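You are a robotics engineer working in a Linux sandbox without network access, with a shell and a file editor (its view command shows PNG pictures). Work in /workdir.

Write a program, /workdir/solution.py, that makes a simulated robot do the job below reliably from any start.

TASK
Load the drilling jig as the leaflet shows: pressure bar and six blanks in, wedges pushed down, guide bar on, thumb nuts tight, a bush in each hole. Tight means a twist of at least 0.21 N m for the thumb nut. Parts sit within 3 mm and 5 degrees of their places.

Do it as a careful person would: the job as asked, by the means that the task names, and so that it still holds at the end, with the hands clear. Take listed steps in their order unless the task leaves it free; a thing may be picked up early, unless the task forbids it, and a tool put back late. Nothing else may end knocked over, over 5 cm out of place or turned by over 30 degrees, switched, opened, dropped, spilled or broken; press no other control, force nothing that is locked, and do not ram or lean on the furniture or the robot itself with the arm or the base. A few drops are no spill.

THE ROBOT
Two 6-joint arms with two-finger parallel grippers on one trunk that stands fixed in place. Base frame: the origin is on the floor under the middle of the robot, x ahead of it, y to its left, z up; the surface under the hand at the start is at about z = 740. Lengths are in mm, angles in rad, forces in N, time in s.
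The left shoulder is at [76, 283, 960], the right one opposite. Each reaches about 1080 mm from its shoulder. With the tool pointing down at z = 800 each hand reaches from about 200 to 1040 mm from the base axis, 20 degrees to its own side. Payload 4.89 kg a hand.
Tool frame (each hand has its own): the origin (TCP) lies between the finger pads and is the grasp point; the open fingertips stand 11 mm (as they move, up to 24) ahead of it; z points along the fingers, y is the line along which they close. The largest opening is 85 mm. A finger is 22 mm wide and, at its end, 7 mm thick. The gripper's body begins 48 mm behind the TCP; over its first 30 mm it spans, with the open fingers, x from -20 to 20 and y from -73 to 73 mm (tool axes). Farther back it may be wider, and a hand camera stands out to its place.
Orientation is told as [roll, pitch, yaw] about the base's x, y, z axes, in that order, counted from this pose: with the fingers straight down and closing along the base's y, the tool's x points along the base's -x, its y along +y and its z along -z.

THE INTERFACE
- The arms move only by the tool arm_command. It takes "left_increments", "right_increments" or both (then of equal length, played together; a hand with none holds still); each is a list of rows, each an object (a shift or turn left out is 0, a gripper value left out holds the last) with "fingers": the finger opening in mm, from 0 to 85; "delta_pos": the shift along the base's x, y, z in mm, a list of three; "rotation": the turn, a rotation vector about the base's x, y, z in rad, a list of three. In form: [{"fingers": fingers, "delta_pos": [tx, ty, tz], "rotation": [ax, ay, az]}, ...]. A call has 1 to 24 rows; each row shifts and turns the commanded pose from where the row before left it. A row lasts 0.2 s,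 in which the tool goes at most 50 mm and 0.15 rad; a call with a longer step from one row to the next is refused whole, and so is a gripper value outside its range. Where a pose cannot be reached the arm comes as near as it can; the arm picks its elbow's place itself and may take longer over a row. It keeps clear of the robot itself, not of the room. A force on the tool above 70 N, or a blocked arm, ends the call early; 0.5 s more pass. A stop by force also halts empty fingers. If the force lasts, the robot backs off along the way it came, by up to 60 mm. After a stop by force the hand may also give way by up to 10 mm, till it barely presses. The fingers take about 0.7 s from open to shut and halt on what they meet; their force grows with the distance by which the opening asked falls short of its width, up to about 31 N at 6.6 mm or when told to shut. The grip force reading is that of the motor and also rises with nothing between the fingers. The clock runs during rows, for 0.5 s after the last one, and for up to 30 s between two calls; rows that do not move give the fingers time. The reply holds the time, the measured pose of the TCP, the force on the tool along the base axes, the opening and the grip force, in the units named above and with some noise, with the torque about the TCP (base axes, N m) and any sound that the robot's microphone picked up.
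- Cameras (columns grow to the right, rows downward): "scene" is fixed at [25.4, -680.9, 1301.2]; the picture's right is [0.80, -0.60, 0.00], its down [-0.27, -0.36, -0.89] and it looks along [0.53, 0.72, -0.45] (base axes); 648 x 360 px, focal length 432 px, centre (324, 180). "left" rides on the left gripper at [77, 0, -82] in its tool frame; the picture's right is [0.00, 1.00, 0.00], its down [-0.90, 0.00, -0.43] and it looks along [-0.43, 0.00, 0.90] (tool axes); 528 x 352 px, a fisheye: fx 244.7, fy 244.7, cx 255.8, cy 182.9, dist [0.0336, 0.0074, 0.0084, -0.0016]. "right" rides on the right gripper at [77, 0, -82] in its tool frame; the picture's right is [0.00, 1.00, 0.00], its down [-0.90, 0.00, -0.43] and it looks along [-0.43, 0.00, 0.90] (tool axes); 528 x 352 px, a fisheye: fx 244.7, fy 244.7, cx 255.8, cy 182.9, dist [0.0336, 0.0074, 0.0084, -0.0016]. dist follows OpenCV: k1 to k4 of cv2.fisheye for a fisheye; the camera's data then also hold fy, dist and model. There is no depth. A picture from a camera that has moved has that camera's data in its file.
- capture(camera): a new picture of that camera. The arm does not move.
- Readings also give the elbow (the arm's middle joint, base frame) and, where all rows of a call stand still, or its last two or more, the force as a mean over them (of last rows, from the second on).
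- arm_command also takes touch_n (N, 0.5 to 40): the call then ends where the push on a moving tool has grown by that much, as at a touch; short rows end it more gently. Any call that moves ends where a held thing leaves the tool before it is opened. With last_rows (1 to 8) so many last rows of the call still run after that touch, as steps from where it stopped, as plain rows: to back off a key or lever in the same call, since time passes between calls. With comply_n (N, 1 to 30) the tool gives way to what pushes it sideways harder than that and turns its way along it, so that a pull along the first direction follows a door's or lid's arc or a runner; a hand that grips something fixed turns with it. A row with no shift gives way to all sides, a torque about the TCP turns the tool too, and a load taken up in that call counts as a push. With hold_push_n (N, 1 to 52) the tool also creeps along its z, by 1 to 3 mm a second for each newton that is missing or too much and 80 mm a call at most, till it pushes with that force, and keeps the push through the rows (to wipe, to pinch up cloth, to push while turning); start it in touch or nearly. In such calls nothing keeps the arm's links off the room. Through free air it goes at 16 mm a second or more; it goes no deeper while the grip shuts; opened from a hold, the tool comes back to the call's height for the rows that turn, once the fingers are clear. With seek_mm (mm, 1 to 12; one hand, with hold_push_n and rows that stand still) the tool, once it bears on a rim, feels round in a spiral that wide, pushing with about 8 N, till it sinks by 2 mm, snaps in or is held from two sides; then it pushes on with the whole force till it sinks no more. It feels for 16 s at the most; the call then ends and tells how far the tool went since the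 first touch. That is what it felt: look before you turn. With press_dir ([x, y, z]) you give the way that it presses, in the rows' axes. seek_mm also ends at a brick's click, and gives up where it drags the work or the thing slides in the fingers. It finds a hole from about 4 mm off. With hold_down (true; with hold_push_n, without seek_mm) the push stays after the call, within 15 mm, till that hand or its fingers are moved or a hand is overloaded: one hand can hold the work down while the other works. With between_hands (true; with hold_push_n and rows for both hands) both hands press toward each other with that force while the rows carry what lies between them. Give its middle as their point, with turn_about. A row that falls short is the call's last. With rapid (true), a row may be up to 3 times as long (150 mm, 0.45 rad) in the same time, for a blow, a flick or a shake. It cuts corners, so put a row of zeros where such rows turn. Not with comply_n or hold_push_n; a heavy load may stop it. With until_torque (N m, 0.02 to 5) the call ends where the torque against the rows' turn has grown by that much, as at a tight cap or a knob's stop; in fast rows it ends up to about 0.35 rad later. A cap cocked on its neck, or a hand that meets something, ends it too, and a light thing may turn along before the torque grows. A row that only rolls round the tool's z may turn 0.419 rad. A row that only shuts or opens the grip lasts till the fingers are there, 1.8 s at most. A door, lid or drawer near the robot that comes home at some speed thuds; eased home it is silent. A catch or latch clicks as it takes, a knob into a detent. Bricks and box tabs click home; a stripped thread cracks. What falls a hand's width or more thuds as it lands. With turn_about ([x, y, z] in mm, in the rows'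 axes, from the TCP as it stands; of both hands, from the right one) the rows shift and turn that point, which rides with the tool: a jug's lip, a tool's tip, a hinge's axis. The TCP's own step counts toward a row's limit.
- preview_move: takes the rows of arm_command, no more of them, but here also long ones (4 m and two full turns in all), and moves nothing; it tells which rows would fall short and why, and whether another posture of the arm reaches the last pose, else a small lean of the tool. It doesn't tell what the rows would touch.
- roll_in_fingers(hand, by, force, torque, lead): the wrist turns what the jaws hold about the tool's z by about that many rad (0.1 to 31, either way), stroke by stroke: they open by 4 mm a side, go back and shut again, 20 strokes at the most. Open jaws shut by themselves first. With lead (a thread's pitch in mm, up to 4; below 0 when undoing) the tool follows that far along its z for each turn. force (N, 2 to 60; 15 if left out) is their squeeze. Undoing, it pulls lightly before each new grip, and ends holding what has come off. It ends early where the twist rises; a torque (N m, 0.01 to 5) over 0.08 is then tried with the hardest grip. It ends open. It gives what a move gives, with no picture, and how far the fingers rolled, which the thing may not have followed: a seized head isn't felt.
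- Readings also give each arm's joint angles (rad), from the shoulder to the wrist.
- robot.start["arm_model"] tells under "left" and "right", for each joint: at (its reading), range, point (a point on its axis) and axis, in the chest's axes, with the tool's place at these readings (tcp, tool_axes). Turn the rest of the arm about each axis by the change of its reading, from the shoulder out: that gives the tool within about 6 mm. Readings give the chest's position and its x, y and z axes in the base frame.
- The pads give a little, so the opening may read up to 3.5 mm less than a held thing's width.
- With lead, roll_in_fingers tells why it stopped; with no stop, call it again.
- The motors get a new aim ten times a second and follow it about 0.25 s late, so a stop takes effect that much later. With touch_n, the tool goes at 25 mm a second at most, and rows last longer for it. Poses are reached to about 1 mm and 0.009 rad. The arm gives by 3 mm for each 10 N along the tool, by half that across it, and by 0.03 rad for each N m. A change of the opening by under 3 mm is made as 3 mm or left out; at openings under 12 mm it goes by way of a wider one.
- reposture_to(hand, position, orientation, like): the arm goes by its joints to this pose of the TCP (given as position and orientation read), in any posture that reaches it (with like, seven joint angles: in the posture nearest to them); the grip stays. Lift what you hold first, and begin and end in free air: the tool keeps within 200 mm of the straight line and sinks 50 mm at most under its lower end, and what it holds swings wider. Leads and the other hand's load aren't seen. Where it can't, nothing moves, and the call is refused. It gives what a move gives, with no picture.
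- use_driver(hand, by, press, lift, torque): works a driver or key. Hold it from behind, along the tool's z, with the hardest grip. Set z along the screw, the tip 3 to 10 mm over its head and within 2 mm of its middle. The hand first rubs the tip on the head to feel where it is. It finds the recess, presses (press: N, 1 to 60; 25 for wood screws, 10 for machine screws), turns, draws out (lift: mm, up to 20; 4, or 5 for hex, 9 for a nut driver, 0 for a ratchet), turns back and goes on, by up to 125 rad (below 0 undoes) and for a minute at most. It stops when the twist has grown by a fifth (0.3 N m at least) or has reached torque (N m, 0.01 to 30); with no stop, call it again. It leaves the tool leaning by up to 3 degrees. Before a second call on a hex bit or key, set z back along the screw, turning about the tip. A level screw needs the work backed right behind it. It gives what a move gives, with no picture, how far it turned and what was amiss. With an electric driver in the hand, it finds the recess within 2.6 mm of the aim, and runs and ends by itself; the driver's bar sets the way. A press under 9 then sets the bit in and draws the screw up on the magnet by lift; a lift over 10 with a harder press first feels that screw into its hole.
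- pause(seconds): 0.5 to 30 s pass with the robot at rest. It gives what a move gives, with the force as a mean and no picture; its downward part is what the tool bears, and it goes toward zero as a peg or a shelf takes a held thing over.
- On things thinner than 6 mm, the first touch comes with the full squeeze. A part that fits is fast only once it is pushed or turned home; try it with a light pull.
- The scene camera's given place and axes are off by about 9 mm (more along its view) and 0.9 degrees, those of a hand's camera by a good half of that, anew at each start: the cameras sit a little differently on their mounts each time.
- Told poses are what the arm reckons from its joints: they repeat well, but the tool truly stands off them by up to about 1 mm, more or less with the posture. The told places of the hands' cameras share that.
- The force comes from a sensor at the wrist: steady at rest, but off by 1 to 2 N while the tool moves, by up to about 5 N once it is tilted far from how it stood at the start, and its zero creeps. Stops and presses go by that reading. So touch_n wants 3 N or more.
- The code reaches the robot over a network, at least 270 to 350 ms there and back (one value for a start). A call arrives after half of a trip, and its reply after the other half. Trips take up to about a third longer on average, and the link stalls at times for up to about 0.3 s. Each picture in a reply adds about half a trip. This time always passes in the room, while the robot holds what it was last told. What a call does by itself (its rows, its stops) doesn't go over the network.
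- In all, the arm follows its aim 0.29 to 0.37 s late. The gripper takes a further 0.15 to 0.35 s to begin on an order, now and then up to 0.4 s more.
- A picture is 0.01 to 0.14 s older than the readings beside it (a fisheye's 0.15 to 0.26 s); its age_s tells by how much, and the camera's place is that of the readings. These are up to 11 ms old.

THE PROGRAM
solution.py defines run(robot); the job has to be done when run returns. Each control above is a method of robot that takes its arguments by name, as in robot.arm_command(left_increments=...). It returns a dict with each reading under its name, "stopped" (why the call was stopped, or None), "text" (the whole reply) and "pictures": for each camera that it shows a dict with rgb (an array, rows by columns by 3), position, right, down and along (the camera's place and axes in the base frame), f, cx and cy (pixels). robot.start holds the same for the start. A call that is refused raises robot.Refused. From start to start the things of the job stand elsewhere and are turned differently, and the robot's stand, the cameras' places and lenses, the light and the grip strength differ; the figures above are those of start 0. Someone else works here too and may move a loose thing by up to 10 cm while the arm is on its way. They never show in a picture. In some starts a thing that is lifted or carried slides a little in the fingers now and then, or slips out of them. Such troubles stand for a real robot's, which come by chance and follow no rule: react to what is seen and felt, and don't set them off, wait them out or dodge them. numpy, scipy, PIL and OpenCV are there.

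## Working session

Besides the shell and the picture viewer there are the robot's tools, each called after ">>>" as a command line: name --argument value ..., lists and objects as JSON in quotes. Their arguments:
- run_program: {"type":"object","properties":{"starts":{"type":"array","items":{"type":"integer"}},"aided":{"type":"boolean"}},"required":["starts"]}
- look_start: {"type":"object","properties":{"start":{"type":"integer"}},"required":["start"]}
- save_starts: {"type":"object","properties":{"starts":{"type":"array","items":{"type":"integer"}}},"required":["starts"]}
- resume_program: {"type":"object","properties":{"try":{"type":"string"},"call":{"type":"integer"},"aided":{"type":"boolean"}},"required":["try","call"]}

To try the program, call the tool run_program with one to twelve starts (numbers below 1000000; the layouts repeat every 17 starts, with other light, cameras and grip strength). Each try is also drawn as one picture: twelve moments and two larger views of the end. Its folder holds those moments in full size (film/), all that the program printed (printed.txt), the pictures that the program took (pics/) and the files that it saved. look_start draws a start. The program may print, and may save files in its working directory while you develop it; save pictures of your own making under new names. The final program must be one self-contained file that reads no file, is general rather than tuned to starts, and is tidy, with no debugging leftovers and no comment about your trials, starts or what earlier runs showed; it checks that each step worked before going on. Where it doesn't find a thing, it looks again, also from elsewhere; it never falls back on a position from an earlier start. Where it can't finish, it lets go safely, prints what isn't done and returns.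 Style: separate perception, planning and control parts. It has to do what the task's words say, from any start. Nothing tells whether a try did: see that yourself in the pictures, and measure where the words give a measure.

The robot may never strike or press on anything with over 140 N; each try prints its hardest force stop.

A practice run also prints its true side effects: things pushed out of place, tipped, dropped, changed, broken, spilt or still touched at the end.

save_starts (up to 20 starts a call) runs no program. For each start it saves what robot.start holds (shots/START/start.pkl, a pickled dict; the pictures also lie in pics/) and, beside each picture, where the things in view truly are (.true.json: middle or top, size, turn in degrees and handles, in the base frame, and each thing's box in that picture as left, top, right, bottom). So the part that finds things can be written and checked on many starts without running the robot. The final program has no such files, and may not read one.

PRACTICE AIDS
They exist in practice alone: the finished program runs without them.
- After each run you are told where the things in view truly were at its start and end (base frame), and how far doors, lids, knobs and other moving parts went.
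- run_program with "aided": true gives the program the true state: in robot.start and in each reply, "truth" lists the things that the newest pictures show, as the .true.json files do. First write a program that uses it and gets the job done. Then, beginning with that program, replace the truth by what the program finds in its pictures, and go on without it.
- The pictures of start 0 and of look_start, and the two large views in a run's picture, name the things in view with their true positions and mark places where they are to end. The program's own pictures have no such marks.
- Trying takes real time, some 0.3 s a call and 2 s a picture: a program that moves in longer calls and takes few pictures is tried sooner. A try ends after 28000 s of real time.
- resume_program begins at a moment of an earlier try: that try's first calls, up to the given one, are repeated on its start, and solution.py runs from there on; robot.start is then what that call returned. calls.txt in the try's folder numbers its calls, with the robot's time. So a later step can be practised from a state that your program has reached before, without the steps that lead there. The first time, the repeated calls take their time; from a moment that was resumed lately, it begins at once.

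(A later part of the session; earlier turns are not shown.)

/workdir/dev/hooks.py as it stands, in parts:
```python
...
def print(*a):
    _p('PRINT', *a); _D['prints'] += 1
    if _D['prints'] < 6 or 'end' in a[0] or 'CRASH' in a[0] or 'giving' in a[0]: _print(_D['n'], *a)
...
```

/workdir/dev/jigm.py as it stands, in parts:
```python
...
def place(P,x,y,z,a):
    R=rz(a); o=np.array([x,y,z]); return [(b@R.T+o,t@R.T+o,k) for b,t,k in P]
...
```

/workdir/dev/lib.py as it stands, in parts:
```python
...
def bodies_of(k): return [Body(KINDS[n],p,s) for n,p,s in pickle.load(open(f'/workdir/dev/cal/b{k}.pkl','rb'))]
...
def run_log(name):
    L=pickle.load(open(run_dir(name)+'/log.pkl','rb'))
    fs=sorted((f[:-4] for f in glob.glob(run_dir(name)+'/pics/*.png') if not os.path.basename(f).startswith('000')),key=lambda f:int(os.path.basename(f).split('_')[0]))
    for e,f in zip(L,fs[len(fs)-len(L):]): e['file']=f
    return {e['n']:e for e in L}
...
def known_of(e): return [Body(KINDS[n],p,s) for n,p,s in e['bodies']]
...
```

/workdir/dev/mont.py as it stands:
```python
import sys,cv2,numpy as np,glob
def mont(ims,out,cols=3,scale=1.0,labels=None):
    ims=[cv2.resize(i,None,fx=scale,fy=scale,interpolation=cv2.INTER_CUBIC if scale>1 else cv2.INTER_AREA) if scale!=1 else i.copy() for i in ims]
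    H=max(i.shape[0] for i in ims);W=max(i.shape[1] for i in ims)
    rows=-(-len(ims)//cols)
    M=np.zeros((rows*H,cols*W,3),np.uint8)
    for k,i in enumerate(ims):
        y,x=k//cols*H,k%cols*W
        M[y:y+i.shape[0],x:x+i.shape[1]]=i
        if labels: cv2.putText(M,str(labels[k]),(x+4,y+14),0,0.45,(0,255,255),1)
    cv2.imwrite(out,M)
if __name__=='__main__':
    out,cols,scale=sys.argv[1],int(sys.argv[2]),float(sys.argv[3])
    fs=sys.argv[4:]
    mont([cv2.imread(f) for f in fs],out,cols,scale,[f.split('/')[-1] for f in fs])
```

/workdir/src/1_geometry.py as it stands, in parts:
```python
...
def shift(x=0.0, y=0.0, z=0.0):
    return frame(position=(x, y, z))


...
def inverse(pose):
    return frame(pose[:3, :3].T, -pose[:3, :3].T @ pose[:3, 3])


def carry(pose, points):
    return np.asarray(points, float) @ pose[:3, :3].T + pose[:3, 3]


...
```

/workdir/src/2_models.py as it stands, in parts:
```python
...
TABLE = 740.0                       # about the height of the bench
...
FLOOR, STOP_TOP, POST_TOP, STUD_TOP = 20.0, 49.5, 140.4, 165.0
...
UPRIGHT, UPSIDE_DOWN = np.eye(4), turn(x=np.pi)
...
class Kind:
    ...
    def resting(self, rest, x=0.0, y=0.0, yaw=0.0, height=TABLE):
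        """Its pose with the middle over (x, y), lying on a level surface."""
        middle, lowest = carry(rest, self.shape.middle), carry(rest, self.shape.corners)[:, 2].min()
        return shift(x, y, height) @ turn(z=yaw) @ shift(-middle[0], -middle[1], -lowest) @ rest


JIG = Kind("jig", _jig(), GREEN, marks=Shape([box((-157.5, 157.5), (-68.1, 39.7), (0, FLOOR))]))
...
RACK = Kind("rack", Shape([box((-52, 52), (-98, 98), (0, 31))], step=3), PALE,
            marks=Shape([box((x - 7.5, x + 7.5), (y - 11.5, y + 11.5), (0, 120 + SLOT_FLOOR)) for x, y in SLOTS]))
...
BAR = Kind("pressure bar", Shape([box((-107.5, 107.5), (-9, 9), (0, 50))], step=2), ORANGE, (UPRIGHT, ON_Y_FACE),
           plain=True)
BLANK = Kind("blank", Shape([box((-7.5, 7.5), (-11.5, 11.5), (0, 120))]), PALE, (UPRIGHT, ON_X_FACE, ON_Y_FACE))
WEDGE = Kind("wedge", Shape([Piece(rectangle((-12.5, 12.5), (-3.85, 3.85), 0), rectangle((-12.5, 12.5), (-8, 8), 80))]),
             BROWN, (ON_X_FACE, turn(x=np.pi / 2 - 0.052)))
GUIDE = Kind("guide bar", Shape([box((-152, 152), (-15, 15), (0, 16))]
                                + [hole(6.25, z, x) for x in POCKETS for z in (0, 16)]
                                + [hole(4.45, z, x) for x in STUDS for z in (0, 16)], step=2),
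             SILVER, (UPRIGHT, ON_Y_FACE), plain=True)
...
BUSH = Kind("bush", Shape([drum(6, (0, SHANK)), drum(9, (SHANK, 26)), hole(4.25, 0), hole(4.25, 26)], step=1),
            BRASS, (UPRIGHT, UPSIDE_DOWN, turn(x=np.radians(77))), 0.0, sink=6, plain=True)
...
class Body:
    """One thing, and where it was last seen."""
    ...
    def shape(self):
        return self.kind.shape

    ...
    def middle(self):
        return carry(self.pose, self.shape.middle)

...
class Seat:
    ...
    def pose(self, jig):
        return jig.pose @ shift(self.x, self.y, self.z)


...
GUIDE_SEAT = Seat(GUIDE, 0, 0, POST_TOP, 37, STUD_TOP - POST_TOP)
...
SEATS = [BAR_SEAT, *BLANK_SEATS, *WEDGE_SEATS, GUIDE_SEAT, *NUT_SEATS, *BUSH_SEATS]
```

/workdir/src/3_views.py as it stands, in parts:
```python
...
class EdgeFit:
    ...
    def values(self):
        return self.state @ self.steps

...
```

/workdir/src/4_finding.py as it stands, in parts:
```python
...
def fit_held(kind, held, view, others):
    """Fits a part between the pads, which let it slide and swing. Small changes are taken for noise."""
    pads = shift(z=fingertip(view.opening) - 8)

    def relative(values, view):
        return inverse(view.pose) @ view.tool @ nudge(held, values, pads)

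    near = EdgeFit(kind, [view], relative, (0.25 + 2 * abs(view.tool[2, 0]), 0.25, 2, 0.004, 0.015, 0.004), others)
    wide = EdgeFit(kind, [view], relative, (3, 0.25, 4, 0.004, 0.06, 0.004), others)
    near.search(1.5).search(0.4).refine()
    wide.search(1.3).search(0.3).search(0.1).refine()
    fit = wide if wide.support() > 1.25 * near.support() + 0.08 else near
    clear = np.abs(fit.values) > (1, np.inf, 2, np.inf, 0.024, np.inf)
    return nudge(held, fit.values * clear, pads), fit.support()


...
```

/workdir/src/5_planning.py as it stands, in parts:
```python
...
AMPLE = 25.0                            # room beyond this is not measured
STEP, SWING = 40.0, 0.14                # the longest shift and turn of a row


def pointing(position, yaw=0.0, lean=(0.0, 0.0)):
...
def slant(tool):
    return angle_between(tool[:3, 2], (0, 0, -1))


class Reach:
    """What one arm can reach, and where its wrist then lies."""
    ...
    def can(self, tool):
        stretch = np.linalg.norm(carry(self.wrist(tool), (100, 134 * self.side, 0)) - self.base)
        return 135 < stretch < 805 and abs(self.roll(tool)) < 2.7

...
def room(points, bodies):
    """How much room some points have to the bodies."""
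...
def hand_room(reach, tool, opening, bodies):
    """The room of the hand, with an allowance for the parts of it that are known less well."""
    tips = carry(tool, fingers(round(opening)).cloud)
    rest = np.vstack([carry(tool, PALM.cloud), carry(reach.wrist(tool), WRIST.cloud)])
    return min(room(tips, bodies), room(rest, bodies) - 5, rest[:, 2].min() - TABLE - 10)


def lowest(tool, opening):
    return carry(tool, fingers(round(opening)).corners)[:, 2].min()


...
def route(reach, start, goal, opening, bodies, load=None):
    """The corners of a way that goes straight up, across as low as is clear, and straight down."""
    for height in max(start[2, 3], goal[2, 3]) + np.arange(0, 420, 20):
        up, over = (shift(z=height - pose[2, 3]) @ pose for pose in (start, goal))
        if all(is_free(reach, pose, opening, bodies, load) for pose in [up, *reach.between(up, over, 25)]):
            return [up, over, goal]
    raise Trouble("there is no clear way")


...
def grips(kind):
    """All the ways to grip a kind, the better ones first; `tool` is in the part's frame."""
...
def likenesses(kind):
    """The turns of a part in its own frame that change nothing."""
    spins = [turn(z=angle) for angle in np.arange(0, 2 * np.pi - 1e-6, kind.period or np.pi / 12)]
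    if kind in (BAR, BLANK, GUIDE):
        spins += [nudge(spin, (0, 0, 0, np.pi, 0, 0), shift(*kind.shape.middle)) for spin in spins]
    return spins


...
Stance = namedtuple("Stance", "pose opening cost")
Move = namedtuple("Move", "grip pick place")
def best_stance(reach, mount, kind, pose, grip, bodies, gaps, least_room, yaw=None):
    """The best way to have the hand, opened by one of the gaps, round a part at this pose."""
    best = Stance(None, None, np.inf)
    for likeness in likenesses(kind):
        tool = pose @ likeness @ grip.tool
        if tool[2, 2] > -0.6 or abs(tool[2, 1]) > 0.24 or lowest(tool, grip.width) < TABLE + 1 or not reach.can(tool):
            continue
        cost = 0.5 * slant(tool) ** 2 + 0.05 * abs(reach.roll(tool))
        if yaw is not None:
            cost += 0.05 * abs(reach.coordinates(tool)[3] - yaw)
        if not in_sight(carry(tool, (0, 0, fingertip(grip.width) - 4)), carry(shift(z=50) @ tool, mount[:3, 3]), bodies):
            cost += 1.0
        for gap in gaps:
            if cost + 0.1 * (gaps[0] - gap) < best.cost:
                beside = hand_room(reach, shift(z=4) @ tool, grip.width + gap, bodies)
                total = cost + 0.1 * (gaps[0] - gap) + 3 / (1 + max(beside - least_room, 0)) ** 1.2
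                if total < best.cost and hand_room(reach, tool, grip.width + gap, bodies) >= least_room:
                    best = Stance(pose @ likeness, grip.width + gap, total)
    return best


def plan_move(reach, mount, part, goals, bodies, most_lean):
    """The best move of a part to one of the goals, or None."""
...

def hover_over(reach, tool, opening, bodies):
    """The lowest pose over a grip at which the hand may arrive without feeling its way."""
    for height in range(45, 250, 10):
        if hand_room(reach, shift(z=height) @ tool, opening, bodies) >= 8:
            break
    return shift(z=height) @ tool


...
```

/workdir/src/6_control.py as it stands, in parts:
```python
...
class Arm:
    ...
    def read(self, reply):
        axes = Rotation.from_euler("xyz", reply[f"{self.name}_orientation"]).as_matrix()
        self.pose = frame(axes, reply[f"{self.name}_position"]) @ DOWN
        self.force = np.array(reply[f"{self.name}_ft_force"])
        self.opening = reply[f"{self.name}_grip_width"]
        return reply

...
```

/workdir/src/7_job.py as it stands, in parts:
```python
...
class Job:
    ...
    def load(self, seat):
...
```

```bash
cd /workdir; cat runs/024_start40/log.txt | cut -c1-200 | head -170
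```

```text
[18 35s] fixture jig 0.53 [682.6 -35.9 737.4] -90.0
[18 35s] fixture leaflet 0.74 [837.1  56.6 742.4] -1.3
[30 66s] calibrated 5 0.54 [687.1 -29.9 739.4] -90.1 mount [ 5.3 -5.9 10.7] [ 4.7 -3.4  0.4]
[45 103s] calibrated 6 0.61 [687.  -31.2 739.9] -90.0 mount [ 4.4  5.6 -0.1] [1.6 1.2 0.9]
[45 103s] fixture rack 0.55 [658.7 220.6 740. ] 108.1
[45 103s] racked b0.54 b0.49 w0.53 w0.53 b0.33 b0.38 b0.38 b0.44
[45 103s] fixture bush board 0.66 [ 701.8 -336.3  740. ] -0.0
[45 103s] found pressure bar 0.77[591. -36.]z1
[45 103s] found guide bar 0.75[ 670. -232.]z1
[45 103s] found thumb nut 0.68[486. -49.]z1 0.64[794. -99.]z1
[45 103s] found bush 0.59[794. -29.]z1 0.58[ 660. -467.]z1 0.58[ 788. -148.]z1 0.55[ 538. -289.]z1 0.55[ 592. -308.]z1 0.54[ 381. -176.]z1 0.32[545. 348.]z0
[45 103s] PLAN pressure bar 0 right seat from [590.8 -36.1 765. ] cost 0.0 0.3 0.5 yaw -100>-90 slant 0>0 open 32 28
[47 137s]    fit1 pressure bar 0.86 d[ 1.4 -1.5  0. ] r[ 0.  0. -0.] err[ 0.1 -1.6  0. ] tilt0
[49 142s]    feel False rest[-0.7  0.3  0.5] rot[-0.1  0.   0.1] F[ 0.2 -0.5  0.4] w31.6
[53 150s]    held pressure bar 0.78 w18.0 SLID d[0. 0. 2.] r[0. 0. 0.] err[-0.2 -2.  -1.4] tilt0
[53 150s]    jig 0.70 [688.  -31.3 739.7] -90.1
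[55 156s]    feel False rest[-0.3 -0.  -0.2] rot[ 0.1  0.1 -0.2] F[ 0.3  0.1 -1.1] w18.0
[56 160s]    feel True rest[-0.2  6.  -0.3] rot[ 0.2  0.1 -0.1] F[ 0.6  0.9 -0.3] w18.0
[57 164s]    stop [-0.  -0.4  0. ]
[58 168s]    feel True rest[0.2 0.1 1.4] rot[ 0.2  0.2 -0.1] F[-0.6  0.1  0.9] w18.0
[61 172s]    jig 0.69 [688.2 -31.2 739.3] -90.0
[61 172s]    fit1 pressure bar 0.95 d[ 0.2 -0.  -1.3] r[ 0.1 -0.4 -0.1] err[ 0.  -1.2 -2. ] tilt0
[61 172s] PLAN blank 85 left seat from [735.6 216.4 806. ] cost 0.0 0.9 0.1 yaw -72>-90 slant 0>0 open 33 33
[64 184s]    fit1 blank 0.49 d[ 0.1  0.5 -0.2] r[ 0. -0.  0.] err[-0.3 -0.1 -0.2] tilt0
[66 189s]    feel False rest[-0.4 -1.7 -0.1] rot[ 0.1  0.1 -0.2] F[ 0.2  0.1 -0.4] w33.2
[70 199s]    held blank 0.72 w22.9 SLID d[0.  0.  2.5] r[ 0.  -1.4  0. ] err[-0.4 -0.4  1.1] tilt1
[70 199s]    jig 0.53 [687.5 -30.4 739.5] -90.1
[73 210s]    feel False rest[-0.1 -1.1  3.9] rot[-0.  0.  0.] F[-0.5  1.2  3.9] w22.9
[76 215s]    jig 0.51 [687.3 -30.  739.3] -90.1
[76 215s]    fit1 blank 0.66 d[-0.1 -0.  -0.5] r[-0.1 -0.1  0. ] err[-1.1  0.1 -1.1] tilt0
[76 215s] PLAN blank 51 left seat from [690.1 201.2 806. ] cost 0.0 0.1 0.2 yaw -72>-90 slant 0>0 open 37 33
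[79 222s]    fit1 blank 0.63 d[ 0.   0.7 -0.2] r[ 0.  -0.  -0.1] err[-0.8 -0.1 -0.2] tilt0
[81 227s]    feel False rest[ 0.4 -0.   0.6] rot[ 0.  -0.1  0.2] F[-0.2  0.5 -0.6] w36.9
[85 237s]    held blank 0.64 w22.9  err[-0.6  0.   0. ] tilt1
[85 237s]    jig 0.52 [687.2 -30.2 739.1] -90.2
[88 248s]    feel False rest[ 0.3 -0.1  3.7] rot[-0.1  0.1  0.2] F[-1.1  0.6  4. ] w22.9
[91 253s]    jig 0.51 [687.  -30.3 739.4] -90.1
[91 253s]    fit1 blank 0.67 d[-1.3 -0.2 -0.3] r[0.  0.1 0. ] err[-1.4 -0.3 -0.9] tilt0
[91 253s] PLAN blank 17 left seat from [581.5 225.  806. ] cost 0.0 0.9 0.2 yaw -72>-90 slant 0>0 open 37 33
[93 258s]    fit1 blank 0.64 d[-0.3  0.1 -0.2] r[0.1 0.  0. ] err[-0.8  0.1 -0.2] tilt0
[95 263s]    feel False rest[ 0.7 -0.   1.8] rot[-0.3  0.1 -0.2] F[ 0.2 -0.7 -0.8] w36.9
[99 272s]    held blank 0.72 w22.9  err[-1.1 -0.1 -1. ] tilt0
[99 272s]    jig 0.50 [687.2 -30.3 739.6] -90.2
[102 284s]    feel False rest[ 0.1 -0.   2.2] rot[-0.1  0.1 -0.2] F[-0.4  0.3  0.3] w22.9
[105 288s]    jig 0.48 [687.1 -30.3 739.4] -90.1
[105 288s]    fit1 blank 0.72 d[-0.5 -0.1 -0.5] r[-0.1 -0.1  0. ] err[-1.6 -0.3 -1.1] tilt0
[105 288s] PLAN blank -17 left seat from [627.1 239.8 806. ] cost 0.0 0.9 0.2 yaw -72>-90 slant 0>0 open 37 33
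[108 296s]    fit1 blank 0.56 d[-0.6  0.4 -0.2] r[ 0.2 -0.   0.3] err[-1.5  0.2 -0.2] tilt0
[110 301s]    feel False rest[ 0.4 -0.4  1. ] rot[-0.  -0.   0.1] F[0.2 0.1 0. ] w36.9
[114 311s]    held blank 0.66 w22.9  err[-0.9  0.4  0.4] tilt0
[114 311s]    jig 0.49 [687.2 -30.2 739.9] -90.1
[117 322s]    feel False rest[ 0.1 -0.   3.2] rot[0.3 0.1 0.1] F[0.4 1.3 1.1] w22.9
[120 326s]    jig 0.47 [687.1 -30.1 739.9] -90.0
[120 326s]    fit1 blank 0.68 d[-0.5 -0.1 -0.4] r[-0.3  0.1  0. ] err[-1.5 -0.1 -0.4] tilt0
[120 326s] PLAN blank -51 left seat from [672.7 254.7 806. ] cost 0.0 0.9 0.2 yaw -72>-90 slant 0>0 open 37 33
[123 334s]    fit1 blank 0.49 d[-0.5  0.1 -0.2] r[ 0.2 -0.   0.3] err[-0.8 -0.2 -0.2] tilt0
[125 339s]    feel False rest[ 0.2 -0.3  0.8] rot[-0.1  0.2  0.2] F[ 0.4 -0.1 -0.1] w36.9
[129 348s]    held blank 0.60 w22.9 SLID d[ 0.   0.  -2.4] r[0. 0. 0.] err[-0.9  0.6  2.7] tilt0
[129 348s]    jig 0.50 [687.1 -30.1 740.1] -90.1
[132 360s]    feel False rest[ 0.5 -0.3  5. ] rot[ 0.2  0.1 -0.2] F[-0.1  0.4  6.2] w22.9
[135 364s]    jig 0.49 [687. -30. 740.] -90.1
[135 364s]    fit1 blank 0.69 d[ 0.4 -0.2 -0.3] r[-0.3  0.1 -0. ] err[-1.5 -0.1 -0.4] tilt0
[135 364s] PLAN blank -85 left seat from [718.3 269.4 806. ] cost 0.0 0.1 0.2 yaw -72>-90 slant 0>0 open 37 33
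[138 371s]    fit1 blank 0.43 d[-0.7  0.1 -0.1] r[0.1 0.  0.1] err[-1.4 -0.5 -0.1] tilt0
[140 377s]    feel False rest[-0.3 -0.6  1.4] rot[-0.  -0.2 -0. ] F[-0.2  0.3 -0.2] w36.9
[144 386s]    held blank 0.61 w22.9  err[-0.9 -0.2  0.2] tilt0
[144 386s]    jig 0.43 [687.1 -30.3 740.2] -90.0
[147 398s]    feel False rest[ 0.1 -0.6  2.9] rot[ 0.3  0.2 -0.1] F[-0.4 -0.1  0.8] w22.9
[150 402s]    jig 0.45 [687. -30. 740.] -90.0
[150 402s]    fit1 blank 0.69 d[-0.1 -0.2 -0.4] r[-0.2  0.2  0. ] err[-1.2 -0.1 -0.5] tilt0
[152 410s]    feel False rest[ 0.3 -0.   1.6] rot[-0.1  0.3  0.1] F[ 0.3 -0.4 -0.5] w0.0
[153 414s]    feel True rest[-9.8  0.2  1.8] rot[-0.   0.3  0.1] F[-1.6 -0.4  0.1] w0.0
[154 417s] PLAN wedge 51 left seat from [598.9 171.6 786. ] cost 0.0 0.1 0.7 yaw 18>-0 slant 0>0 open 39 35
[157 424s]    fit1 wedge 0.59 d[-0.3  0.1 -0.1] r[ 0. -0. -0.] err[-1.4 -0.3 -0.1] tilt0
[159 429s]    feel False rest[ 0.3 -0.3  1.1] rot[-0.1  0.1 -0.1] F[-0.1  0.2 -0.4] w38.8
[163 436s]    held wedge 0.46 w24.8  err[-0.6 -0.4 -0.5] tilt1
[163 436s]    jig 0.56 [687.1 -30.1 739.5] -90.1
[166 447s]    feel True rest[0.  0.  4.8] rot[-0.1 -0.1 -0. ] F[ 0.4 -0.1 -0.4] w24.8
[168 451s] PLAN wedge -51 left seat from [644.5 186.5 786. ] cost 0.0 0.2 0.7 yaw 18>-0 slant 0>0 open 39 35
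[171 458s]    fit1 wedge 0.61 d[-0.3  0.1 -0. ] r[ 0.  -0.  -0.1] err[-0.8 -0.5 -0. ] tilt0
[173 463s]    feel False rest[ 0.6 -0.2  0.3] rot[ 0.   0.2 -0.3] F[-0.5  0.1 -1.4] w38.8
[177 471s]    held wedge 0.46 w25.1  err[-1.7  0.6 -0. ] tilt0
[177 471s]    jig 0.55 [687.2 -29.7 739.3] -90.1
[180 481s]    feel True rest[-0.1 -0.1  3.9] rot[ 0.1 -0.1 -0.2] F[-1.1 -0.6  0. ] w24.8
[185 496s]    feel True rest[ 0.1 -0.4  7.8] rot[ 0.1 -0.1 -0.2] F[0.2 0.1 0.3] w0.0
[188 502s]    press True tip 844.4 F[-5.1  1.7 23.6]
[192 515s]    feel True rest[0.6 0.2 7.7] rot[-0.1 -0.1 -0.2] F[0.1 0.5 0.4] w0.0
[195 522s]    press True tip 844.5 F[-2.5  1.9 23. ]
[199 534s]    feel True rest[ 0.5 -0.2  7.6] rot[-0.1 -0.1 -0.2] F[-0.2 -0.3  0.2] w0.0
[202 541s]    press True tip 844.3 F[-2.3  1.  23.5]
[206 553s]    feel True rest[ 0.3 -0.5  7.7] rot[-0.1 -0.1 -0.2] F[-0.7  0.2  0.6] w0.0
[209 560s]    press True tip 844.3 F[-3.2  1.6 23.6]
[210 562s] PLAN guide bar 0 right seat from [ 670.  -231.9  748. ] cost 1.4 0.4 0.4 yaw -2>90 slant 0>0 open 44 40
[213 573s]    fit1 guide bar 0.04 d[-1.7  1.8  0. ] r[0.  0.  0.2] err[77.3 17.9  0. ] tilt0
[220 591s] found guide bar 0.80[ 589. -249.]z1
[220 591s]    foreign False [ 589.3 -248.9  748. ]
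[220 591s] PLAN guide bar 0 right seat from [ 589.3 -248.9  748. ] cost 0.0 0.1 0.4 yaw -2>90 slant 0>0 open 44 40
[222 599s]    fit1 guide bar 0.98 d[0.5 0.5 0. ] r[ 0.   0.  -0.1] err[-1.2 -0.4  0. ] tilt0
[224 604s]    feel False rest[ 0.3 -1.  -0.1] rot[-0.1 -0.1  0. ] F[ 0.   0.  -0.1] w44.3
[228 615s]    held guide bar 0.87 w30.1  err[-0.8 -1.6  0.7] tilt0
[228 615s]    jig 0.44 [686.5 -31.  739.2] -90.0
[230 622s]    feel True rest[ 0.7 -0.4  4.2] rot[ 0.4  0.  -0.1] F[-0.2 -0.2 -2.4] w30.1
[233 627s]    fit1 guide bar 0.97 d[-0.4 -0.   0.6] r[-0.  0. -0.] err[-1.6 -1.8  0.2] tilt0
[233 627s]    fit1 guide bar 0.97 d[-0.  -0.   0.2] r[-0.   0.6  0. ] err[-1.7 -1.9  0.4] tilt0
[233 627s] PLAN thumb nut -135.1 right seat from [485.6 -49.5 750. ] cost 0.0 0.1 0.2 yaw 43>45 slant 0>0 open 43.7 39.7
[235 631s]    fit1 thumb nut 0.84 d[ 0.3 -0.5  0. ] r[0.  0.  0.7] 
[237 636s]    feel False rest[ 0.2 -0.3  0. ] rot[0.2 0.1 0. ] F[ 0.  -0.6  0. ] w43.7
[241 646s]    held thumb nut 0.40 w29.4  
[241 646s]    fit1 guide bar 0.84 d[0.1 0.2 0.1] r[ 0. -0.  0.] err[-1.6 -1.6  0.3] tilt0
[243 650s]    feel True rest[ 1.2 -1.1 10.9] rot[-0.2 -0.1 -0. ] F[ 0.3 -2.1 -4.1] w29.4
[244 717s]    ! roll_in_fingers None ['fingers rolled: 18.675', 'strokes: 7']
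[244 717s]    screw False z903.8 F[ 0.3  0.  -0.3] w44.3
[245 784s]    ! roll_in_fingers None ['fingers rolled: 15.708', 'strokes: 6']
[245 784s]    screw False z901.5 F[-0.4 -0.1 -0.1] w44.3
[246 831s]    ! roll_in_fingers the twist at the wrist rose to the torque asked for ['fingers rolled: 6.301', 'strokes: 5']
[246 831s]    screw True z901.2 F[ 0.  -0.5 -0.4] w45.0
[248 834s]    fit1 guide bar 0.88 d[ 0.1 -0.  -0.1] r[-0.  0. -0.] err[-1.4 -1.7  0.2] tilt0
[248 834s]    fit1 thumb nut 0.64 d[ 0.4 -0.7  0.2] r[-0.1 -0.   0.1] 
[248 834s] PLAN thumb nut 135.1 right seat from [794.5 -98.6 750. ] cost 0.0 0.2 0.2 yaw -53>-45 slant 0>0 open 43.7 39.7
[250 840s]    fit1 thumb nut 0.80 d[ 1.5 -0.3  0. ] r[ 0.   0.  -1.9] 
[252 845s]    feel False rest[ 0.   0.3 -0.5] rot[ 0.1 -0.1 -0.3] F[-0.3 -0.5 -0.8] w45.0
[256 854s]    held thumb nut 0.56 w29.1  
[256 854s]    fit1 guide bar 0.91 d[ 1.1  1.  -0.4] r[ 0.  -0.   0.1] err[-0.4 -0.6 -0.2] tilt0
[258 859s]    feel True rest[-0.1 -1.2  8.6] rot[-0.2 -0.  -0.1] F[-1.9 -1.9  0.4] w29.1
[259 926s]    ! roll_in_fingers None ['fingers rolled: 17.453', 'strokes: 7']
[259 926s]    screw False z897.4 F[ 0.2  0.3 -0.4] w44.3
[260 989s]    ! roll_in_fingers None ['fingers rolled: 15.708', 'strokes: 6']
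[260 989s]    screw False z895.3 F[-0.2 -0.2 -0.3] w44.3
[261 1027s]    ! roll_in_fingers the twist at the wrist rose to the torque asked for ['fingers rolled: 4.643', 'strokes: 4']
[261 1027s]    screw True z894.9 F[-0.3 -0.1 -0.8] w44.3
[263 1030s]    fit1 guide bar 0.88 d[-0.5  0.1  0.1] r[-0.  0. -0.] err[-0.9 -0.5 -0.1] tilt0
[263 1030s]    fit1 thumb nut 0.78 d[ 0.1 -0.7  0.4] r[ -0.3   0.  -19. ] 
[263 1030s] PLAN bush -85 right seat from [794.  -28.9 753. ] cost 0.0 0.2 0.3 yaw 60>45 slant 0>0 open 32 28
[265 1036s]    fit1 bush 0.70 d[-0.3 -0.9  0. ] r[0. 0. 0.] err[-1.2 -1.8  0. ] tilt0
[267 1041s]    feel False rest[0.  0.2 0.1] rot[-0.1  0.1  0.2] F[-0.5  0.5  0. ] w32.5
[271 1049s]    held bush 0.39 w18.0  err[-0.7 -1.7 -0.1] tilt1
[271 1049s]    fit1 guide bar 0.87 d[-0.4 -1.1  0.2] r[-0.   0.  -0.1] err[-1.3 -1.6  0.1] tilt0
[273 1055s]    feel True rest[-0.3 -0.4  4.1] rot[-0.1 -0.3  0.2] F[-0.9  0.1  0. ] w18.0
[276 1059s]    fit1 guide bar 0.87 d[-0.1  0.  -0.2] r[-0.  0. -0.] err[-1.4 -1.6 -0. ] tilt0
[276 1059s]    fit1 bush 0.83 d[-0.3  0.4  0.2] r[ 0.  -0.1 -0. ] err[-0.6 -1.2 -0.4] tilt0
[276 1059s] PLAN bush -51 right seat from [ 660.4 -466.6  753. ] cost 0.0 0.1 0.4 yaw -15>60 slant 0>0 open 32 28
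[278 1066s]    fit1 bush 0.74 d[0.3 1.4 0. ] r[0. 0. 0.] err[-0.4  0.8  0. ] tilt0
[280 1071s]    feel False rest[ 0.1 -0.3  0.3] rot[-0.1 -0.  -0.3] F[-0.2  0.3  0.4] w32.5
[285 1083s]    held bush 0.40 w17.7  err[-0.8 -1.3  0.8] tilt0
[285 1083s]    fit1 guide bar 0.89 d[-0.1 -0.2 -0. ] r[-0.  0. -0.] err[-1.5 -1.8 -0.1] tilt0
[287 1089s]    feel True rest[0.2 0.  4.6] rot[-0.1 -0.2 -0.2] F[-0.5 -0.4  0.5] w17.7
[290 1093s]    fit1 guide bar 0.91 d[ 0.1  0.  -0.1] r[ 0. -0.  0.] err[-1.4 -1.8 -0.2] tilt0
[290 1093s]    fit1 bush 0.86 d[-0.4  0.5  0.3] r[ 0.  -0.1 -0. ] err[-0.7 -1.3 -0.4] tilt0
[290 1093s] PLAN bush -17 right seat from [ 788.  -148.4  753. ] cost 0.0 0.2 0.4 yaw -60>-60 slant 0>0 open 32 28
[292 1100s]    fit1 bush 0.71 d[1.  0.1 0. ] r[0. 0. 0.] err[ 0.  -0.4  0. ] tilt0
[294 1105s]    feel False rest[ 0.6 -0.3  0.6] rot[-0.2 -0.2 -0.1] F[-0.7 -0.1 -0.2] w32.5
[298 1113s]    held bush 0.37 w18.0  err[-0.3 -0.5  0.5] tilt1
[298 1113s]    fit1 guide bar 0.88 d[ 1.1  0.4 -0. ] r[ 0.  -0.   0.1] err[-0.3 -1.4 -0.3] tilt0
[300 1118s]    feel True rest[ 0.1  0.2 14.2] rot[ 0.2 -0.1 -0.1] F[-0.4  0.5 -0.4] w18.0
[302 1124s]    feel True rest[0.1 0.4 4.5] rot[-0.1 -0.   0.1] F[-1.1  0.2  1.1] w18.0
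[305 1128s]    fit1 guide bar 0.93 d[ 0.  -1.   0.1] r[-0.  0. -0.] err[-0.3 -2.4 -0.1] tilt0
[305 1128s]    fit1 bush 0.82 d[0.5 0.  0.2] r[-0.  0. -0.] err[ 0.2 -1.3 -0.4] tilt0
[305 1128s] PLAN bush 17 right seat from [ 537.8 -289.   753. ] cost 0.0 0.1 0.4 yaw -0>60 slant 0>0 open 32 28
[307 1134s]    fit1 bush 0.74 d[0.1 0.8 0. ] r[0. 0. 0.] err[-1.2  0.7  0. ] tilt0
[309 1139s]    feel False rest[ 0.9 -0.1  1.1] rot[ 0.   0.  -0.2] F[-1.  -0.1 -0.4] w32.5
[313 1148s]    held bush 0.44 w17.7  err[-1.  -2.1  0.5] tilt0
[313 1148s]    fit1 guide bar 0.88 d[-1.3  0.8 -0.1] r[-0.  0. -0.] err[-1.5 -1.6 -0.2] tilt0
[315 1154s]    feel True rest[ 0.7 -0.1  4.4] rot[0. 0. 0.] F[-0.5 -0.4  0.2] w17.7
[318 1158s]    fit1 guide bar 0.88 d[ 0.2  0.1 -0. ] r[ 0. -0.  0.] err[-1.4 -1.5 -0.2] tilt0
[318 1158s]    fit1 bush 0.87 d[0.1 0.4 0.3] r[-0.1 -0.1 -0. ] err[-1.3 -1.1 -0.4] tilt0
[318 1158s] PLAN bush 51 right seat from [ 591.8 -307.9  753. ] cost 0.0 0.1 0.4 yaw -0>60 slant 0>0 open 32 28
[320 1164s]    fit1 bush 0.75 d[0.2 0.9 0. ] r[0. 0. 0.] err[-1.  0.  0.] tilt0
[322 1169s]    feel False rest[ 0.   0.5 -0.1] rot[ 0.1  0.2 -0. ] F[-0.6  0.6  0.1] w32.5
[326 1179s]    held bush 0.36 w18.0  err[-0.6 -1.4  0.6] tilt0
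[326 1179s]    fit1 guide bar 0.85 d[-0.2  0.1  0.1] r[-0.  0. -0.] err[-1.5 -1.5 -0.2] tilt0
```

```bash
cd /workdir; sed -n 20,30p runs/024_start36/log.txt | cut -c1-220; ls runs/024_start36; sed -n 66,72p runs/024_start36/calls.txt | cut -c1-900; python3 - <<'E'
exec(open('/workdir/dev/lib.py').read())
S=pickle.load(open('/workdir/runs/024_start36/start.pkl','rb'))
import pprint; pprint.pprint(S['arm_model']); print(S['chest position'],S['chest axes'])
print(S['text'])
E
```

```text
[59 171s]    feel True rest[-0.5 -0.7  3.5] rot[0.3 0.1 0. ] F[-0.3  0.1  0.9] w17.9
[62 176s]    jig 0.55 [738.3 -80.2 739.2] -90.2
[62 176s]    fit1 pressure bar 0.90 d[-0.1 -0.1 -1.1] r[0.1 0.5 0.1] err[-0.2  0.8 -1.8] tilt0
[62 176s] PLAN blank 85 left seat from [535.7 119.5 806. ] cost 0.0 0.8 0.2 yaw -61>-90 slant 0>0 open 37 33
[65 187s]    fit1 blank 0.83 d[-0.5 -0.1 -0.2] r[-0.   0.1  0.1] err[-0.8 -0.6 -0.2] tilt0
[67 192s]    feel False rest[ 0.9 -0.3 -0.1] rot[0.  0.2 0. ] F[-0.3 -0.3  0.2] w36.8
[70 200s] PRINT trying again: the left arm did not arrive: None
[72 206s]    held blank 0.57 w22.8  err[-0.3 -0.9 -0.1] tilt0
[74 212s]    feel True rest[ 0.1 -0.1  3.9] rot[-0.1  0.2  0.1] F[-0.1 -0.2  0.1] w22.8
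[76 216s] PLAN blank 85 left seat from [400.  300.  800.1] cost 0.0 0.2 0.2 yaw 90>90 slant 0>0 open 37 33
[79 224s]    fit1 blank 0.55 d[-0.7 -1.2  0. ] r[-0. -0. -0.] err[-0.7 -1.2  0.1] tilt0
calls.txt
film
film.png
log.pkl
log.txt
pics
printed.txt
solution.py
start.pkl
66 189.6 s arm_command
67 192.2 s arm_command
68 194.0 s arm_command
69 196.4 s arm_command
70 200.2 s arm_command
71 205.7 s arm_command
72 206.1 s capture
{'left': {'at': [0.3536, 0.19373, 0.0, 1.41686, 1.60972, 1.57027, 0.35221],
          'axis': [[0.0, 0.0, -1.0],
                   [0.3463, 0.9381, 0.0],
                   [0.0, 0.0, 0.0],
                   [0.3463, 0.9381, 0.0],
                   [-0.3463, -0.9381, 0.0],
                   [0.9381, -0.3463, -0.0011],
                   [0.0012, 0.0002, 1.0]],
          'point': [[60.0, 420.0, 0.0],
                    [12.2, 290.5, 0.0],
                    [12.2, 290.5, 0.0],
                    [134.4, 385.1, 417.0],
                    [501.8, 249.4, 401.4],
                    [457.8, 130.3, 401.4],
                    [551.5, 95.7, 301.3]],
          'range': [[-2.96706, 2.96706],
                    [-1.65806, 1.95477],
                    [0.0, 0.0],
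                    [0.03491, 2.86234],
                    [-1.15192, 4.76475],
                    [-2.96706, 2.96706],
                    [-3.05433, 3.05433]],
          'slides': [False, False, False, False, False, False, False],
          'tcp': [551.4, 95.6, 159.2],
          'tool_axes': [[-1.0, 0.0015, 0.0012],
                        [0.0015, 1.0, -0.0002],
                        [-0.0012, -0.0002, -1.0]]},
 'right': {'at': [-0.31852, 0.11798, 0.0, 1.41965, 1.53711, 1.57062, -0.3173],
           'axis': [[0.0, 0.0, 1.0],
                    [0.3132, 0.9497, 0.0],
                    [0.0, 0.0, 0.0],
                    [0.3132, 0.9497, 0.0],
                    [-0.3132, -0.9497, 0.0],
                    [-0.9497, 0.3132, 0.0005],
                    [-0.0004, 0.0003, -1.0]],
           'point': [[60.0, -420.0, 0.0],
                     [103.2, -288.9, 0.0],
                     [103.2, -288.9, 0.0],
                     [109.7, -429.0, 422.0],
                     [481.8, -551.7, 435.1],
                     [521.5, -431.1, 435.1],
                     [616.5, -462.4, 335.0]],
           'range': [[-2.96706, 2.96706],
                     [-1.65806, 1.95477],
                     [0.0, 0.0],
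                     [0.03491, 2.86234],
                     [-1.15192, 4.76475],
                     [-2.96706, 2.96706],
                     [-3.05433, 3.05433]],
           'slides': [False, False, False, False, False, False, False],
           'tcp': [616.4, -462.4, 193.0],
           'tool_axes': [[-1.0, 0.0013, 0.0004],
                         [0.0013, 1.0, 0.0003],
                         [-0.0004, 0.0003, -1.0]]}}
[-0.0, 0.0, 960.0] [[1.0, -0.0002, 0.0], [0.0002, 1.0, 0.0], [0.0, 0.0, 1.0]]
time: 0.0
left_position: [551.5, 95.6, 1119.2]
left_orientation: [0.0, 0.002, -0.002]
left_ft_force: [0.0, 0.0, 0.0]
left_torque: [0.0, 0.0, 0.0]
left_grip_width: 85.1
left_gripper_force: 0.3
left_joint angles: [0.354, 0.194, 0.0, 1.417, 1.609, 1.571, 0.353]
left_elbow: [134.0, 385.1, 1376.9]
right_position: [616.2, -462.7, 1153.3]
right_orientation: [0.0, 0.0, -0.002]
right_ft_force: [0.0, 0.0, 0.0]
right_torque: [0.0, 0.0, 0.0]
right_grip_width: 85.1
right_gripper_force: 0.0
right_joint angles: [-0.319, 0.119, 0.0, 1.419, 1.538, 1.571, -0.318]
right_elbow: [110.1, -428.7, 1382.0]
chest position: [-0.0, 0.0, 960.0]
chest axes: [[1.0, -0.0002, 0.0], [0.0002, 1.0, 0.0], [0.0, 0.0, 1.0]]
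```

```bash
cd /workdir; python3 - <<'E'
exec(open('/workdir/dev/lib.py').read())
L=run_log('024_start36')
for n,e in L.items():
    if 60<n<90: print(n,e['hand'],(e['told']@inverse(e['mount']))[:3,3],{k:v['aim'][:3,3] for k,v in e['state']['arms'].items()})
import glob
for k in range(17):
    S=pickle.load(open(glob.glob(f'/workdir/shots/{k}/start.pkl')[0],'rb'))
    B=bodies_of(k)
    print(k,S['chest position'],[ (b.kind.name,b.middle.round()) for b in B if b.kind in (JIG,RACK)])
E
```

```text
62 right [715.12 -91.85 868.62] {'right': array([714.58, -91.6 , 868.7 ]), 'left': array([ 480.06,  399.84, 1079.94])}
65 left [536.16 119.18 917.81] {'right': array([ 480.14, -399.95, 1079.65]), 'left': array([535.8 , 119.46, 917.31])}
72 left [399.32 299.26 911.04] {'right': array([ 480.14, -399.95, 1079.65]), 'left': array([399.5, 299.3, 911. ])}
79 left [399.84 299.73 911.54] {'right': array([ 480.14, -399.95, 1079.65]), 'left': array([399.77, 300.15, 911.23])}
86 left [400.58 299.87 911.88] {'right': array([ 480.14, -399.95, 1079.65]), 'left': array([400.7, 299.7, 912. ])}
0 [-0.0, 0.1, 960.0] [('jig', array([623.,  19., 823.])), ('rack', array([546., 259., 756.]))]
1 [-0.1, 0.1, 960.1] [('jig', array([723., -34., 823.])), ('rack', array([584., 224., 756.]))]
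2 [0.1, -0.0, 960.0] [('jig', array([723., -77., 823.])), ('rack', array([611., 134., 756.]))]
3 [0.0, -0.1, 960.0] [('jig', array([621.,  24., 823.])), ('rack', array([514., 237., 756.]))]
4 [0.1, 0.1, 960.1] [('jig', array([622., -27., 822.])), ('rack', array([502., 241., 756.]))]
5 [0.0, 0.0, 959.8] [('jig', array([674., -30., 822.])), ('rack', array([676., 231., 756.]))]
6 [-0.1, -0.2, 960.0] [('jig', array([672., -26., 822.])), ('rack', array([658., 224., 756.]))]
7 [0.2, -0.2, 960.1] [('jig', array([674., -31., 823.])), ('rack', array([586., 249., 756.]))]
8 [-0.1, -0.1, 960.2] [('jig', array([625.,  17., 823.])), ('rack', array([535., 290., 756.]))]
9 [-0.0, 0.0, 960.0] [('jig', array([625., -79., 822.])), ('rack', array([672., 202., 756.]))]
10 [-0.0, 0.1, 960.0] [('jig', array([631.,  20., 822.])), ('rack', array([571., 263., 756.]))]
11 [-0.0, -0.1, 959.9] [('jig', array([674.,  19., 823.])), ('rack', array([695., 272., 756.]))]
12 [-0.1, -0.1, 960.0] [('jig', array([677., -27., 822.])), ('rack', array([624., 259., 756.]))]
13 [-0.0, 0.0, 959.9] [('jig', array([679.,  20., 823.])), ('rack', array([576., 297., 756.]))]
14 [-0.0, -0.0, 959.9] [('jig', array([625., -27., 822.])), ('rack', array([491., 201., 756.]))]
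15 [-0.1, -0.1, 960.1] [('jig', array([671.,  19., 822.])), ('rack', array([702., 287., 756.]))]
16 [0.0, -0.1, 960.1] [('jig', array([628.,  72., 823.])), ('rack', array([582., 321., 756.]))]
```

```bash
cd /workdir; python3 - <<'E'
import json,glob
f=glob.glob('shots/5/pics/*scene*.true.json')[0]
T=json.load(open(f)); 
T=T if isinstance(T,list) else T.get('things',T)
seen=set()
for t in T:
    if t['name'] not in seen: seen.add(t['name']); print(t)
E
grep -n -E "PLAN guide|guide bar 0|found guide|PRINT" runs/024_start39/log.txt | head -20 | cut -c1-200; grep -n -E "PRINT|SLID|foreign|found" runs/024_start42/log.txt | cut -c1-200
```

```text
{'name': 'pressure bar', 'centre': [409.0, -104.0, 765.0], 'size': [215.0, 18.0, 50.0], 'yaw': 174.0, 'tilt': 0, 'foot_top_z': [740.0, 790.0], 'box': [334, 209, 431, 261]}
{'name': 'guide bar', 'centre': [672.0, -249.0, 748.0], 'size': [304.0, 30.0, 16.0], 'yaw': 2.0, 'tilt': 0, 'foot_top_z': [740.0, 756.0], 'box': [248, 173, 360, 205]}
{'name': 'slat blank', 'centre': [625.0, 289.0, 806.0], 'size': [15.0, 23.0, 120.0], 'yaw': -117.0, 'tilt': 0, 'foot_top_z': [746.0, 866.0], 'box': [154, 261, 176, 320]}
{'name': 'clamping wedge', 'centre': [599.0, 239.0, 786.0], 'size': [25.0, 16.0, 80.0], 'yaw': -117.0, 'tilt': 0, 'foot_top_z': [746.0, 826.0], 'box': [189, 269, 210, 306]}
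{'name': 'drill bush', 'centre': [807.0, -91.0, 753.0], 'size': [18.0, 18.0, 26.0], 'yaw': 173.0, 'tilt': 0, 'foot_top_z': [740.0, 766.0], 'box': [217, 195, 225, 206]}
{'name': 'thumb nut', 'centre': [487.0, 33.0, 750.0], 'size': [32.0, 32.0, 20.0], 'yaw': -7.0, 'tilt': 0, 'foot_top_z': [740.0, 760.0], 'box': [309, 255, 325, 271]}
9:[45 102s] found guide bar 0.77[ 673. -249.]z1
93:[211 560s] PLAN guide bar 0 right seat from [ 672.9 -248.5  748. ] cost 1.4 0.3 0.4 yaw 2>90 slant 0>0 open 44 40
94:[214 570s]    fit1 guide bar 0.08 d[ 2.2 -0.2  0. ] r[0.  0.  0.4] err[ 12.  -28.7   0. ] tilt0
95:[221 588s] found guide bar 0.86[ 663. -219.]z1
97:[221 588s] PRINT trying again: there is no room to grip the guide bar
98:[221 588s] PRINT trying again: there is no room to grip the guide bar
99:[221 588s] PRINT trying again: there is no room to grip the guide bar
100:[221 588s] PRINT trying again: there is no room to grip the guide bar
101:[221 588s] PRINT trying again: there is no room to grip the guide bar
102:[221 588s] PRINT giving up: the guide bar could not be put in
103:[223 626s] PRINT end; cpu 120 seated 9
8:[47 104s] found pressure bar 0.76[494.  75.]z1 0.33[649. 419.]z0 0.31[483.  74.]z0
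9:[47 104s] found guide bar 0.80[ 609. -205.]z1 0.39[761. 129.]z1 0.31[744. 108.]z0
10:[47 104s] found thumb nut 0.56[ 432. -344.]z1 0.45[ 773. -360.]z1
11:[47 104s] found bush 0.65[528. -92.]z1 0.61[ 481. -396.]z1 0.60[397. -49.]z1 0.60[ 370. -287.]z1 0.55[ 627. -383.]z1 0.41[553. -35.]z0
34:[88 238s]    held blank 0.60 w22.9 SLID d[0. 0. 0.] r[0.  1.6 0. ] err[-0.4 -1.5 -0. ] tilt0
45:[107 287s]    held blank 0.57 w23.2 SLID d[-0.  0.  0.] r[0.  1.6 0. ] err[-0.5 -1.1 -0.5] tilt1
88:[188 487s]    held wedge 0.46 w24.9 SLID d[-0.  0.  0.] r[0.  1.5 0. ] err[-1.3  0.6 -0.5] tilt1
137:[275 1027s] found bush 0.66[397. -50.]z1 0.54[553. -35.]z0 0.50[ 476. -123.]z0
138:[275 1027s]    foreign False [397.  -49.5 753. ]
139:[275 1027s]    foreign False [552.6 -35.3 748.7]
140:[275 1027s]    foreign False [ 476.  -123.4  748.7]
177:[341 1182s] found bush 0.53[553. -35.]z0
178:[341 1182s]    foreign False [553.  -34.9 748.7]
192:[373 1260s] found bush 0.49[ 476. -123.]z0
193:[373 1260s]    foreign False [ 476.4 -123.4  748.7]
211:[409 1345s] PRINT end; cpu 118 seated 18
```

```bash
cd /workdir; python3 - <<'E'
import re
def sub(f,a,b,n=1):
    s=open(f).read(); assert s.count(a)>=1,(f,a); 
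    if n==1: assert s.count(a)==1,(f,a,s.count(a))
    open(f,'w').write(s.replace(a,b))
P='src/5_planning.py'
sub(P,'''STEP, SWING = 40.0, 0.14                # the longest shift and turn of a row
''','''STEP, SWING = 40.0, 0.14                # the longest shift and turn of a row
CROSSING = TABLE + STUD_TOP + 38        # a load at this height passes over everything
''')
sub(P,'''np.arange(0, 420, 20):
        up, over = (shift(z=height - pose[2, 3]) @ pose for pose in (start, goal))
''','''np.arange(0, 420, 12):
        up, over = (shift(z=height - pose[2, 3]) @ pose for pose in (start, goal))
''')
sub(P,'''    best = Stance(None, None, np.inf)
    for likeness in likenesses(kind):
        tool = pose @ likeness @ grip.tool
        if tool[2, 2] > -0.6 or abs(tool[2, 1]) > 0.24 or lowest(tool, grip.width) < TABLE + 1 or not reach.can(tool):
            continue
''','''    best, lift = Stance(None, None, np.inf), shift(z=CROSSING - carry(pose, kind.shape.corners)[:, 2].min())
    for likeness in likenesses(kind):
        tool = pose @ likeness @ grip.tool
        if (tool[2, 2] > -0.6 or abs(tool[2, 1]) > 0.24 or lowest(tool, grip.width) < TABLE + 1
                or not (reach.can(tool) and reach.can(lift @ tool))):
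            continue
''')
sub(P,'''def hover_over(''','''def plan_drag(reach, mount, part, bodies):
    """A move that slides a bar by one of its ends to where its middle can be gripped; or None."""
    middle = next((grip for grip in grips(part.kind) if abs((part.pose @ grip.tool)[2, 2]) > 0.9), None)
    if part.kind not in (BAR, GUIDE) or not middle:
        return None
    ends = [middle._replace(tool=shift(x=side * offset) @ middle.tool)
            for offset in np.arange(60, part.shape.size[0] / 2, 15) for side in (1, -1)]
    picks = [(best_stance(reach, mount, part.kind, part.pose, grip, bodies, (14, 10, 7), 1.5), grip) for grip in ends]
    pick, grip = min(picks, key=lambda pair: pair[0].cost)
    if pick.pose is None:
        return None
    tool, points = pick.pose @ grip.tool, carry(part.pose, part.shape.cloud)
    least = min(room(points, bodies), 5) - 1
    for length, angle in itertools.product((30, 50, 70, 100, 130), np.arange(24) * np.pi / 12):
        way = [shift(step * np.cos(angle), step * np.sin(angle)) for step in np.arange(length, 0, -10)]
        goal = way[0] @ pick.pose
        if (best_stance(reach, mount, part.kind, goal, middle, bodies, (14,), 6).pose is not None
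                and all(reach.can(step @ tool) and room(carry(step, points), bodies) > least
                        and hand_room(reach, step @ tool, pick.opening, bodies) > 1 for step in way)):
            return Move(grip, pick, pick._replace(pose=goal))
    return None


def hover_over(''')
F='src/4_finding.py'
sub(F,"(1, np.inf, 2, np.inf, 0.024, np.inf)","(1, np.inf, 2.8, np.inf, 0.035, np.inf)")
E
cat > /tmp/t.py <<'E'
exec(open('/workdir/dev/lib.py').read())
S=pickle.load(open('/workdir/runs/024_start36/start.pkl','rb'))
R={h:Reach(np.add(S['arm_model'][h]['point'][0],S['chest position'])) for h in('left','right')}
e=list(run_log('024_start36').values())[0]; mount=e['mount']
def desc(r,m):
    a,b=m.pick.pose@m.grip.tool,m.place.pose@m.grip.tool
    return f"c{m.grip.cost+m.pick.cost+m.place.cost:.1f} s{np.degrees(slant(a)):.0f}>{np.degrees(slant(b)):.0f}"
for k in (1,2,9):
    B=bodies_of(k); jig=[b for b in B if b.kind is JIG][0]; out=[]
    for seat in SEATS:
        part=max((b for b in B if b.kind is seat.kind and b.score<5),key=lambda b:b.score)
        O=[b for b in B if b is not part]
        h='left' if seat.kind in(BLANK,WEDGE) else 'right'
        m=plan_move(R[h],mount,part,[seat.pose(jig)],O,1.0 if h=='left' else 0)
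        out.append(seat.kind.name[:3]+' '+(desc(R[h],m) if m else 'NONE'))
        part.pose=seat.pose(jig); part.score=9
    print(k,' | '.join(out))
L=run_log('024_start39'); e=L[max(L)]; B=known_of(e)
g=[b for b in B if b.kind is GUIDE][0]; O=[b for b in B if b is not g]
g.pose=GUIDE.resting(UPRIGHT,663,-220,0.035)
t=time.time(); m=plan_drag(R['right'],mount,g,O); print(time.time()-t,m and (m.grip.tool[:3,3],m.pick.opening,m.place.pose[:3,3]))
E
python3 /tmp/t.py
```

```text
1 pre c0.6 s0>0 | bla c1.7 s15>15 | bla c1.0 s15>15 | bla c1.1 s0>0 | bla c1.1 s0>0 | bla c0.3 s0>0 | bla c0.3 s0>0 | wed c0.8 s0>0 | wed c0.8 s0>0 | gui c0.4 s0>0 | thu c0.3 s0>0 | thu c0.3 s0>0 | bus c0.4 s0>0 | bus c0.5 s0>0 | bus c0.5 s0>0 | bus c0.5 s0>0 | bus NONE | bus NONE
2 pre c0.6 s0>0 | bla c2.0 s30>30 | bla c1.8 s15>15 | bla c1.7 s15>15 | bla c0.3 s0>0 | bla c0.3 s0>0 | bla c0.3 s0>0 | wed c0.9 s0>0 | wed c0.9 s0>0 | gui c0.5 s0>0 | thu c0.3 s0>0 | thu c0.3 s0>0 | bus c0.4 s0>0 | bus c0.5 s0>0 | bus c0.5 s0>0 | bus c0.5 s0>0 | bus c0.5 s0>0 | bus c0.5 s0>0
9 pre c0.7 s0>0 | bla c1.0 s0>0 | bla c1.1 s0>0 | bla c1.0 s0>0 | bla c0.3 s0>0 | bla c1.0 s0>0 | bla c0.3 s0>0 | wed c0.8 s0>0 | wed c0.8 s0>0 | gui c0.5 s0>0 | thu c1.4 s0>0 | thu c0.3 s0>0 | bus c0.4 s0>0 | bus c0.5 s0>0 | bus c0.5 s0>0 | bus c0.5 s0>0 | bus c2.9 s0>0 | bus c0.5 s0>0Traceback (most recent call last):
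  File "/tmp/t.py", line 19, in <module>
    g=[b for b in B if b.kind is GUIDE][0]; O=[b for b in B if b is not g]
      ~~~~~~~~~~~~~~~~~~~~~~~~~~~~~~~~~^^^
IndexError: list index out of range
```

```bash
cd /workdir; cat > /tmp/t.py <<'E'
exec(open('/workdir/dev/lib.py').read())
S=pickle.load(open('/workdir/runs/024_start36/start.pkl','rb'))
R={h:Reach(np.add(S['arm_model'][h]['point'][0],S['chest position'])) for h in('left','right')}
e=list(run_log('024_start36').values())[0]; mount=e['mount']
print([(b.kind.name,b.middle.round(),b.pose[2,2].round(1)) for b in bodies_of(1) if b.kind is BUSH])
L=run_log('024_start39'); e=L[max(L)]; O=known_of(e)
g=Body(GUIDE,GUIDE.resting(UPRIGHT,663,-220,0.035))
for p in [(663,-220,0.035),(672,-212,0),(775,-30,1.57),(590,-30,1.57),(690,-275,0)]:
  g.pose=GUIDE.resting(UPRIGHT,*p)
  t=time.time(); d=plan_move(R['right'],mount,g,[GUIDE_SEAT.pose(O[0])],O,0); m=plan_drag(R['right'],mount,g,O); print(p,room(carry(g.pose,g.shape.cloud),O),bool(d),time.time()-t,m and (m.grip.tool[:3,3],m.pick.opening,m.place.pose[:3,3]))
E
python3 /tmp/t.py
```

```text
[('bush', array([ 493., -318.,  753.]), np.float64(1.0)), ('bush', array([ 603., -232.,  753.]), np.float64(1.0)), ('bush', array([ 544., -336.,  753.]), np.float64(1.0)), ('bush', array([ 821., -458.,  753.]), np.float64(1.0)), ('bush', array([837.,  36., 753.]), np.float64(1.0)), ('bush', array([ 801., -257.,  749.]), np.float64(0.2))]
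(663, -220, 0.035) 10.96448315729278 False 1.2329990863800049 (array([-75.  ,   0.  ,  26.24]), 44, array([ 637.02, -235.  ,  740.01]))
(672, -212, 0) 6.384596346370156 False 1.381293535232544 (array([-90.  ,   0.  ,  26.24]), 44, array([ 628.7 , -237.  ,  740.01]))
(775, -30, 1.57) -4.056284008187594 False 1.6550333499908447 None
(590, -30, 1.57) -0.4999999999999982 False 2.068244457244873 None
(690, -275, 0) 3.028235351204387 False 1.2810909748077393 (array([120.  ,   0.  ,  26.24]), 44, array([ 629.38, -240.  ,  740.01]))
```

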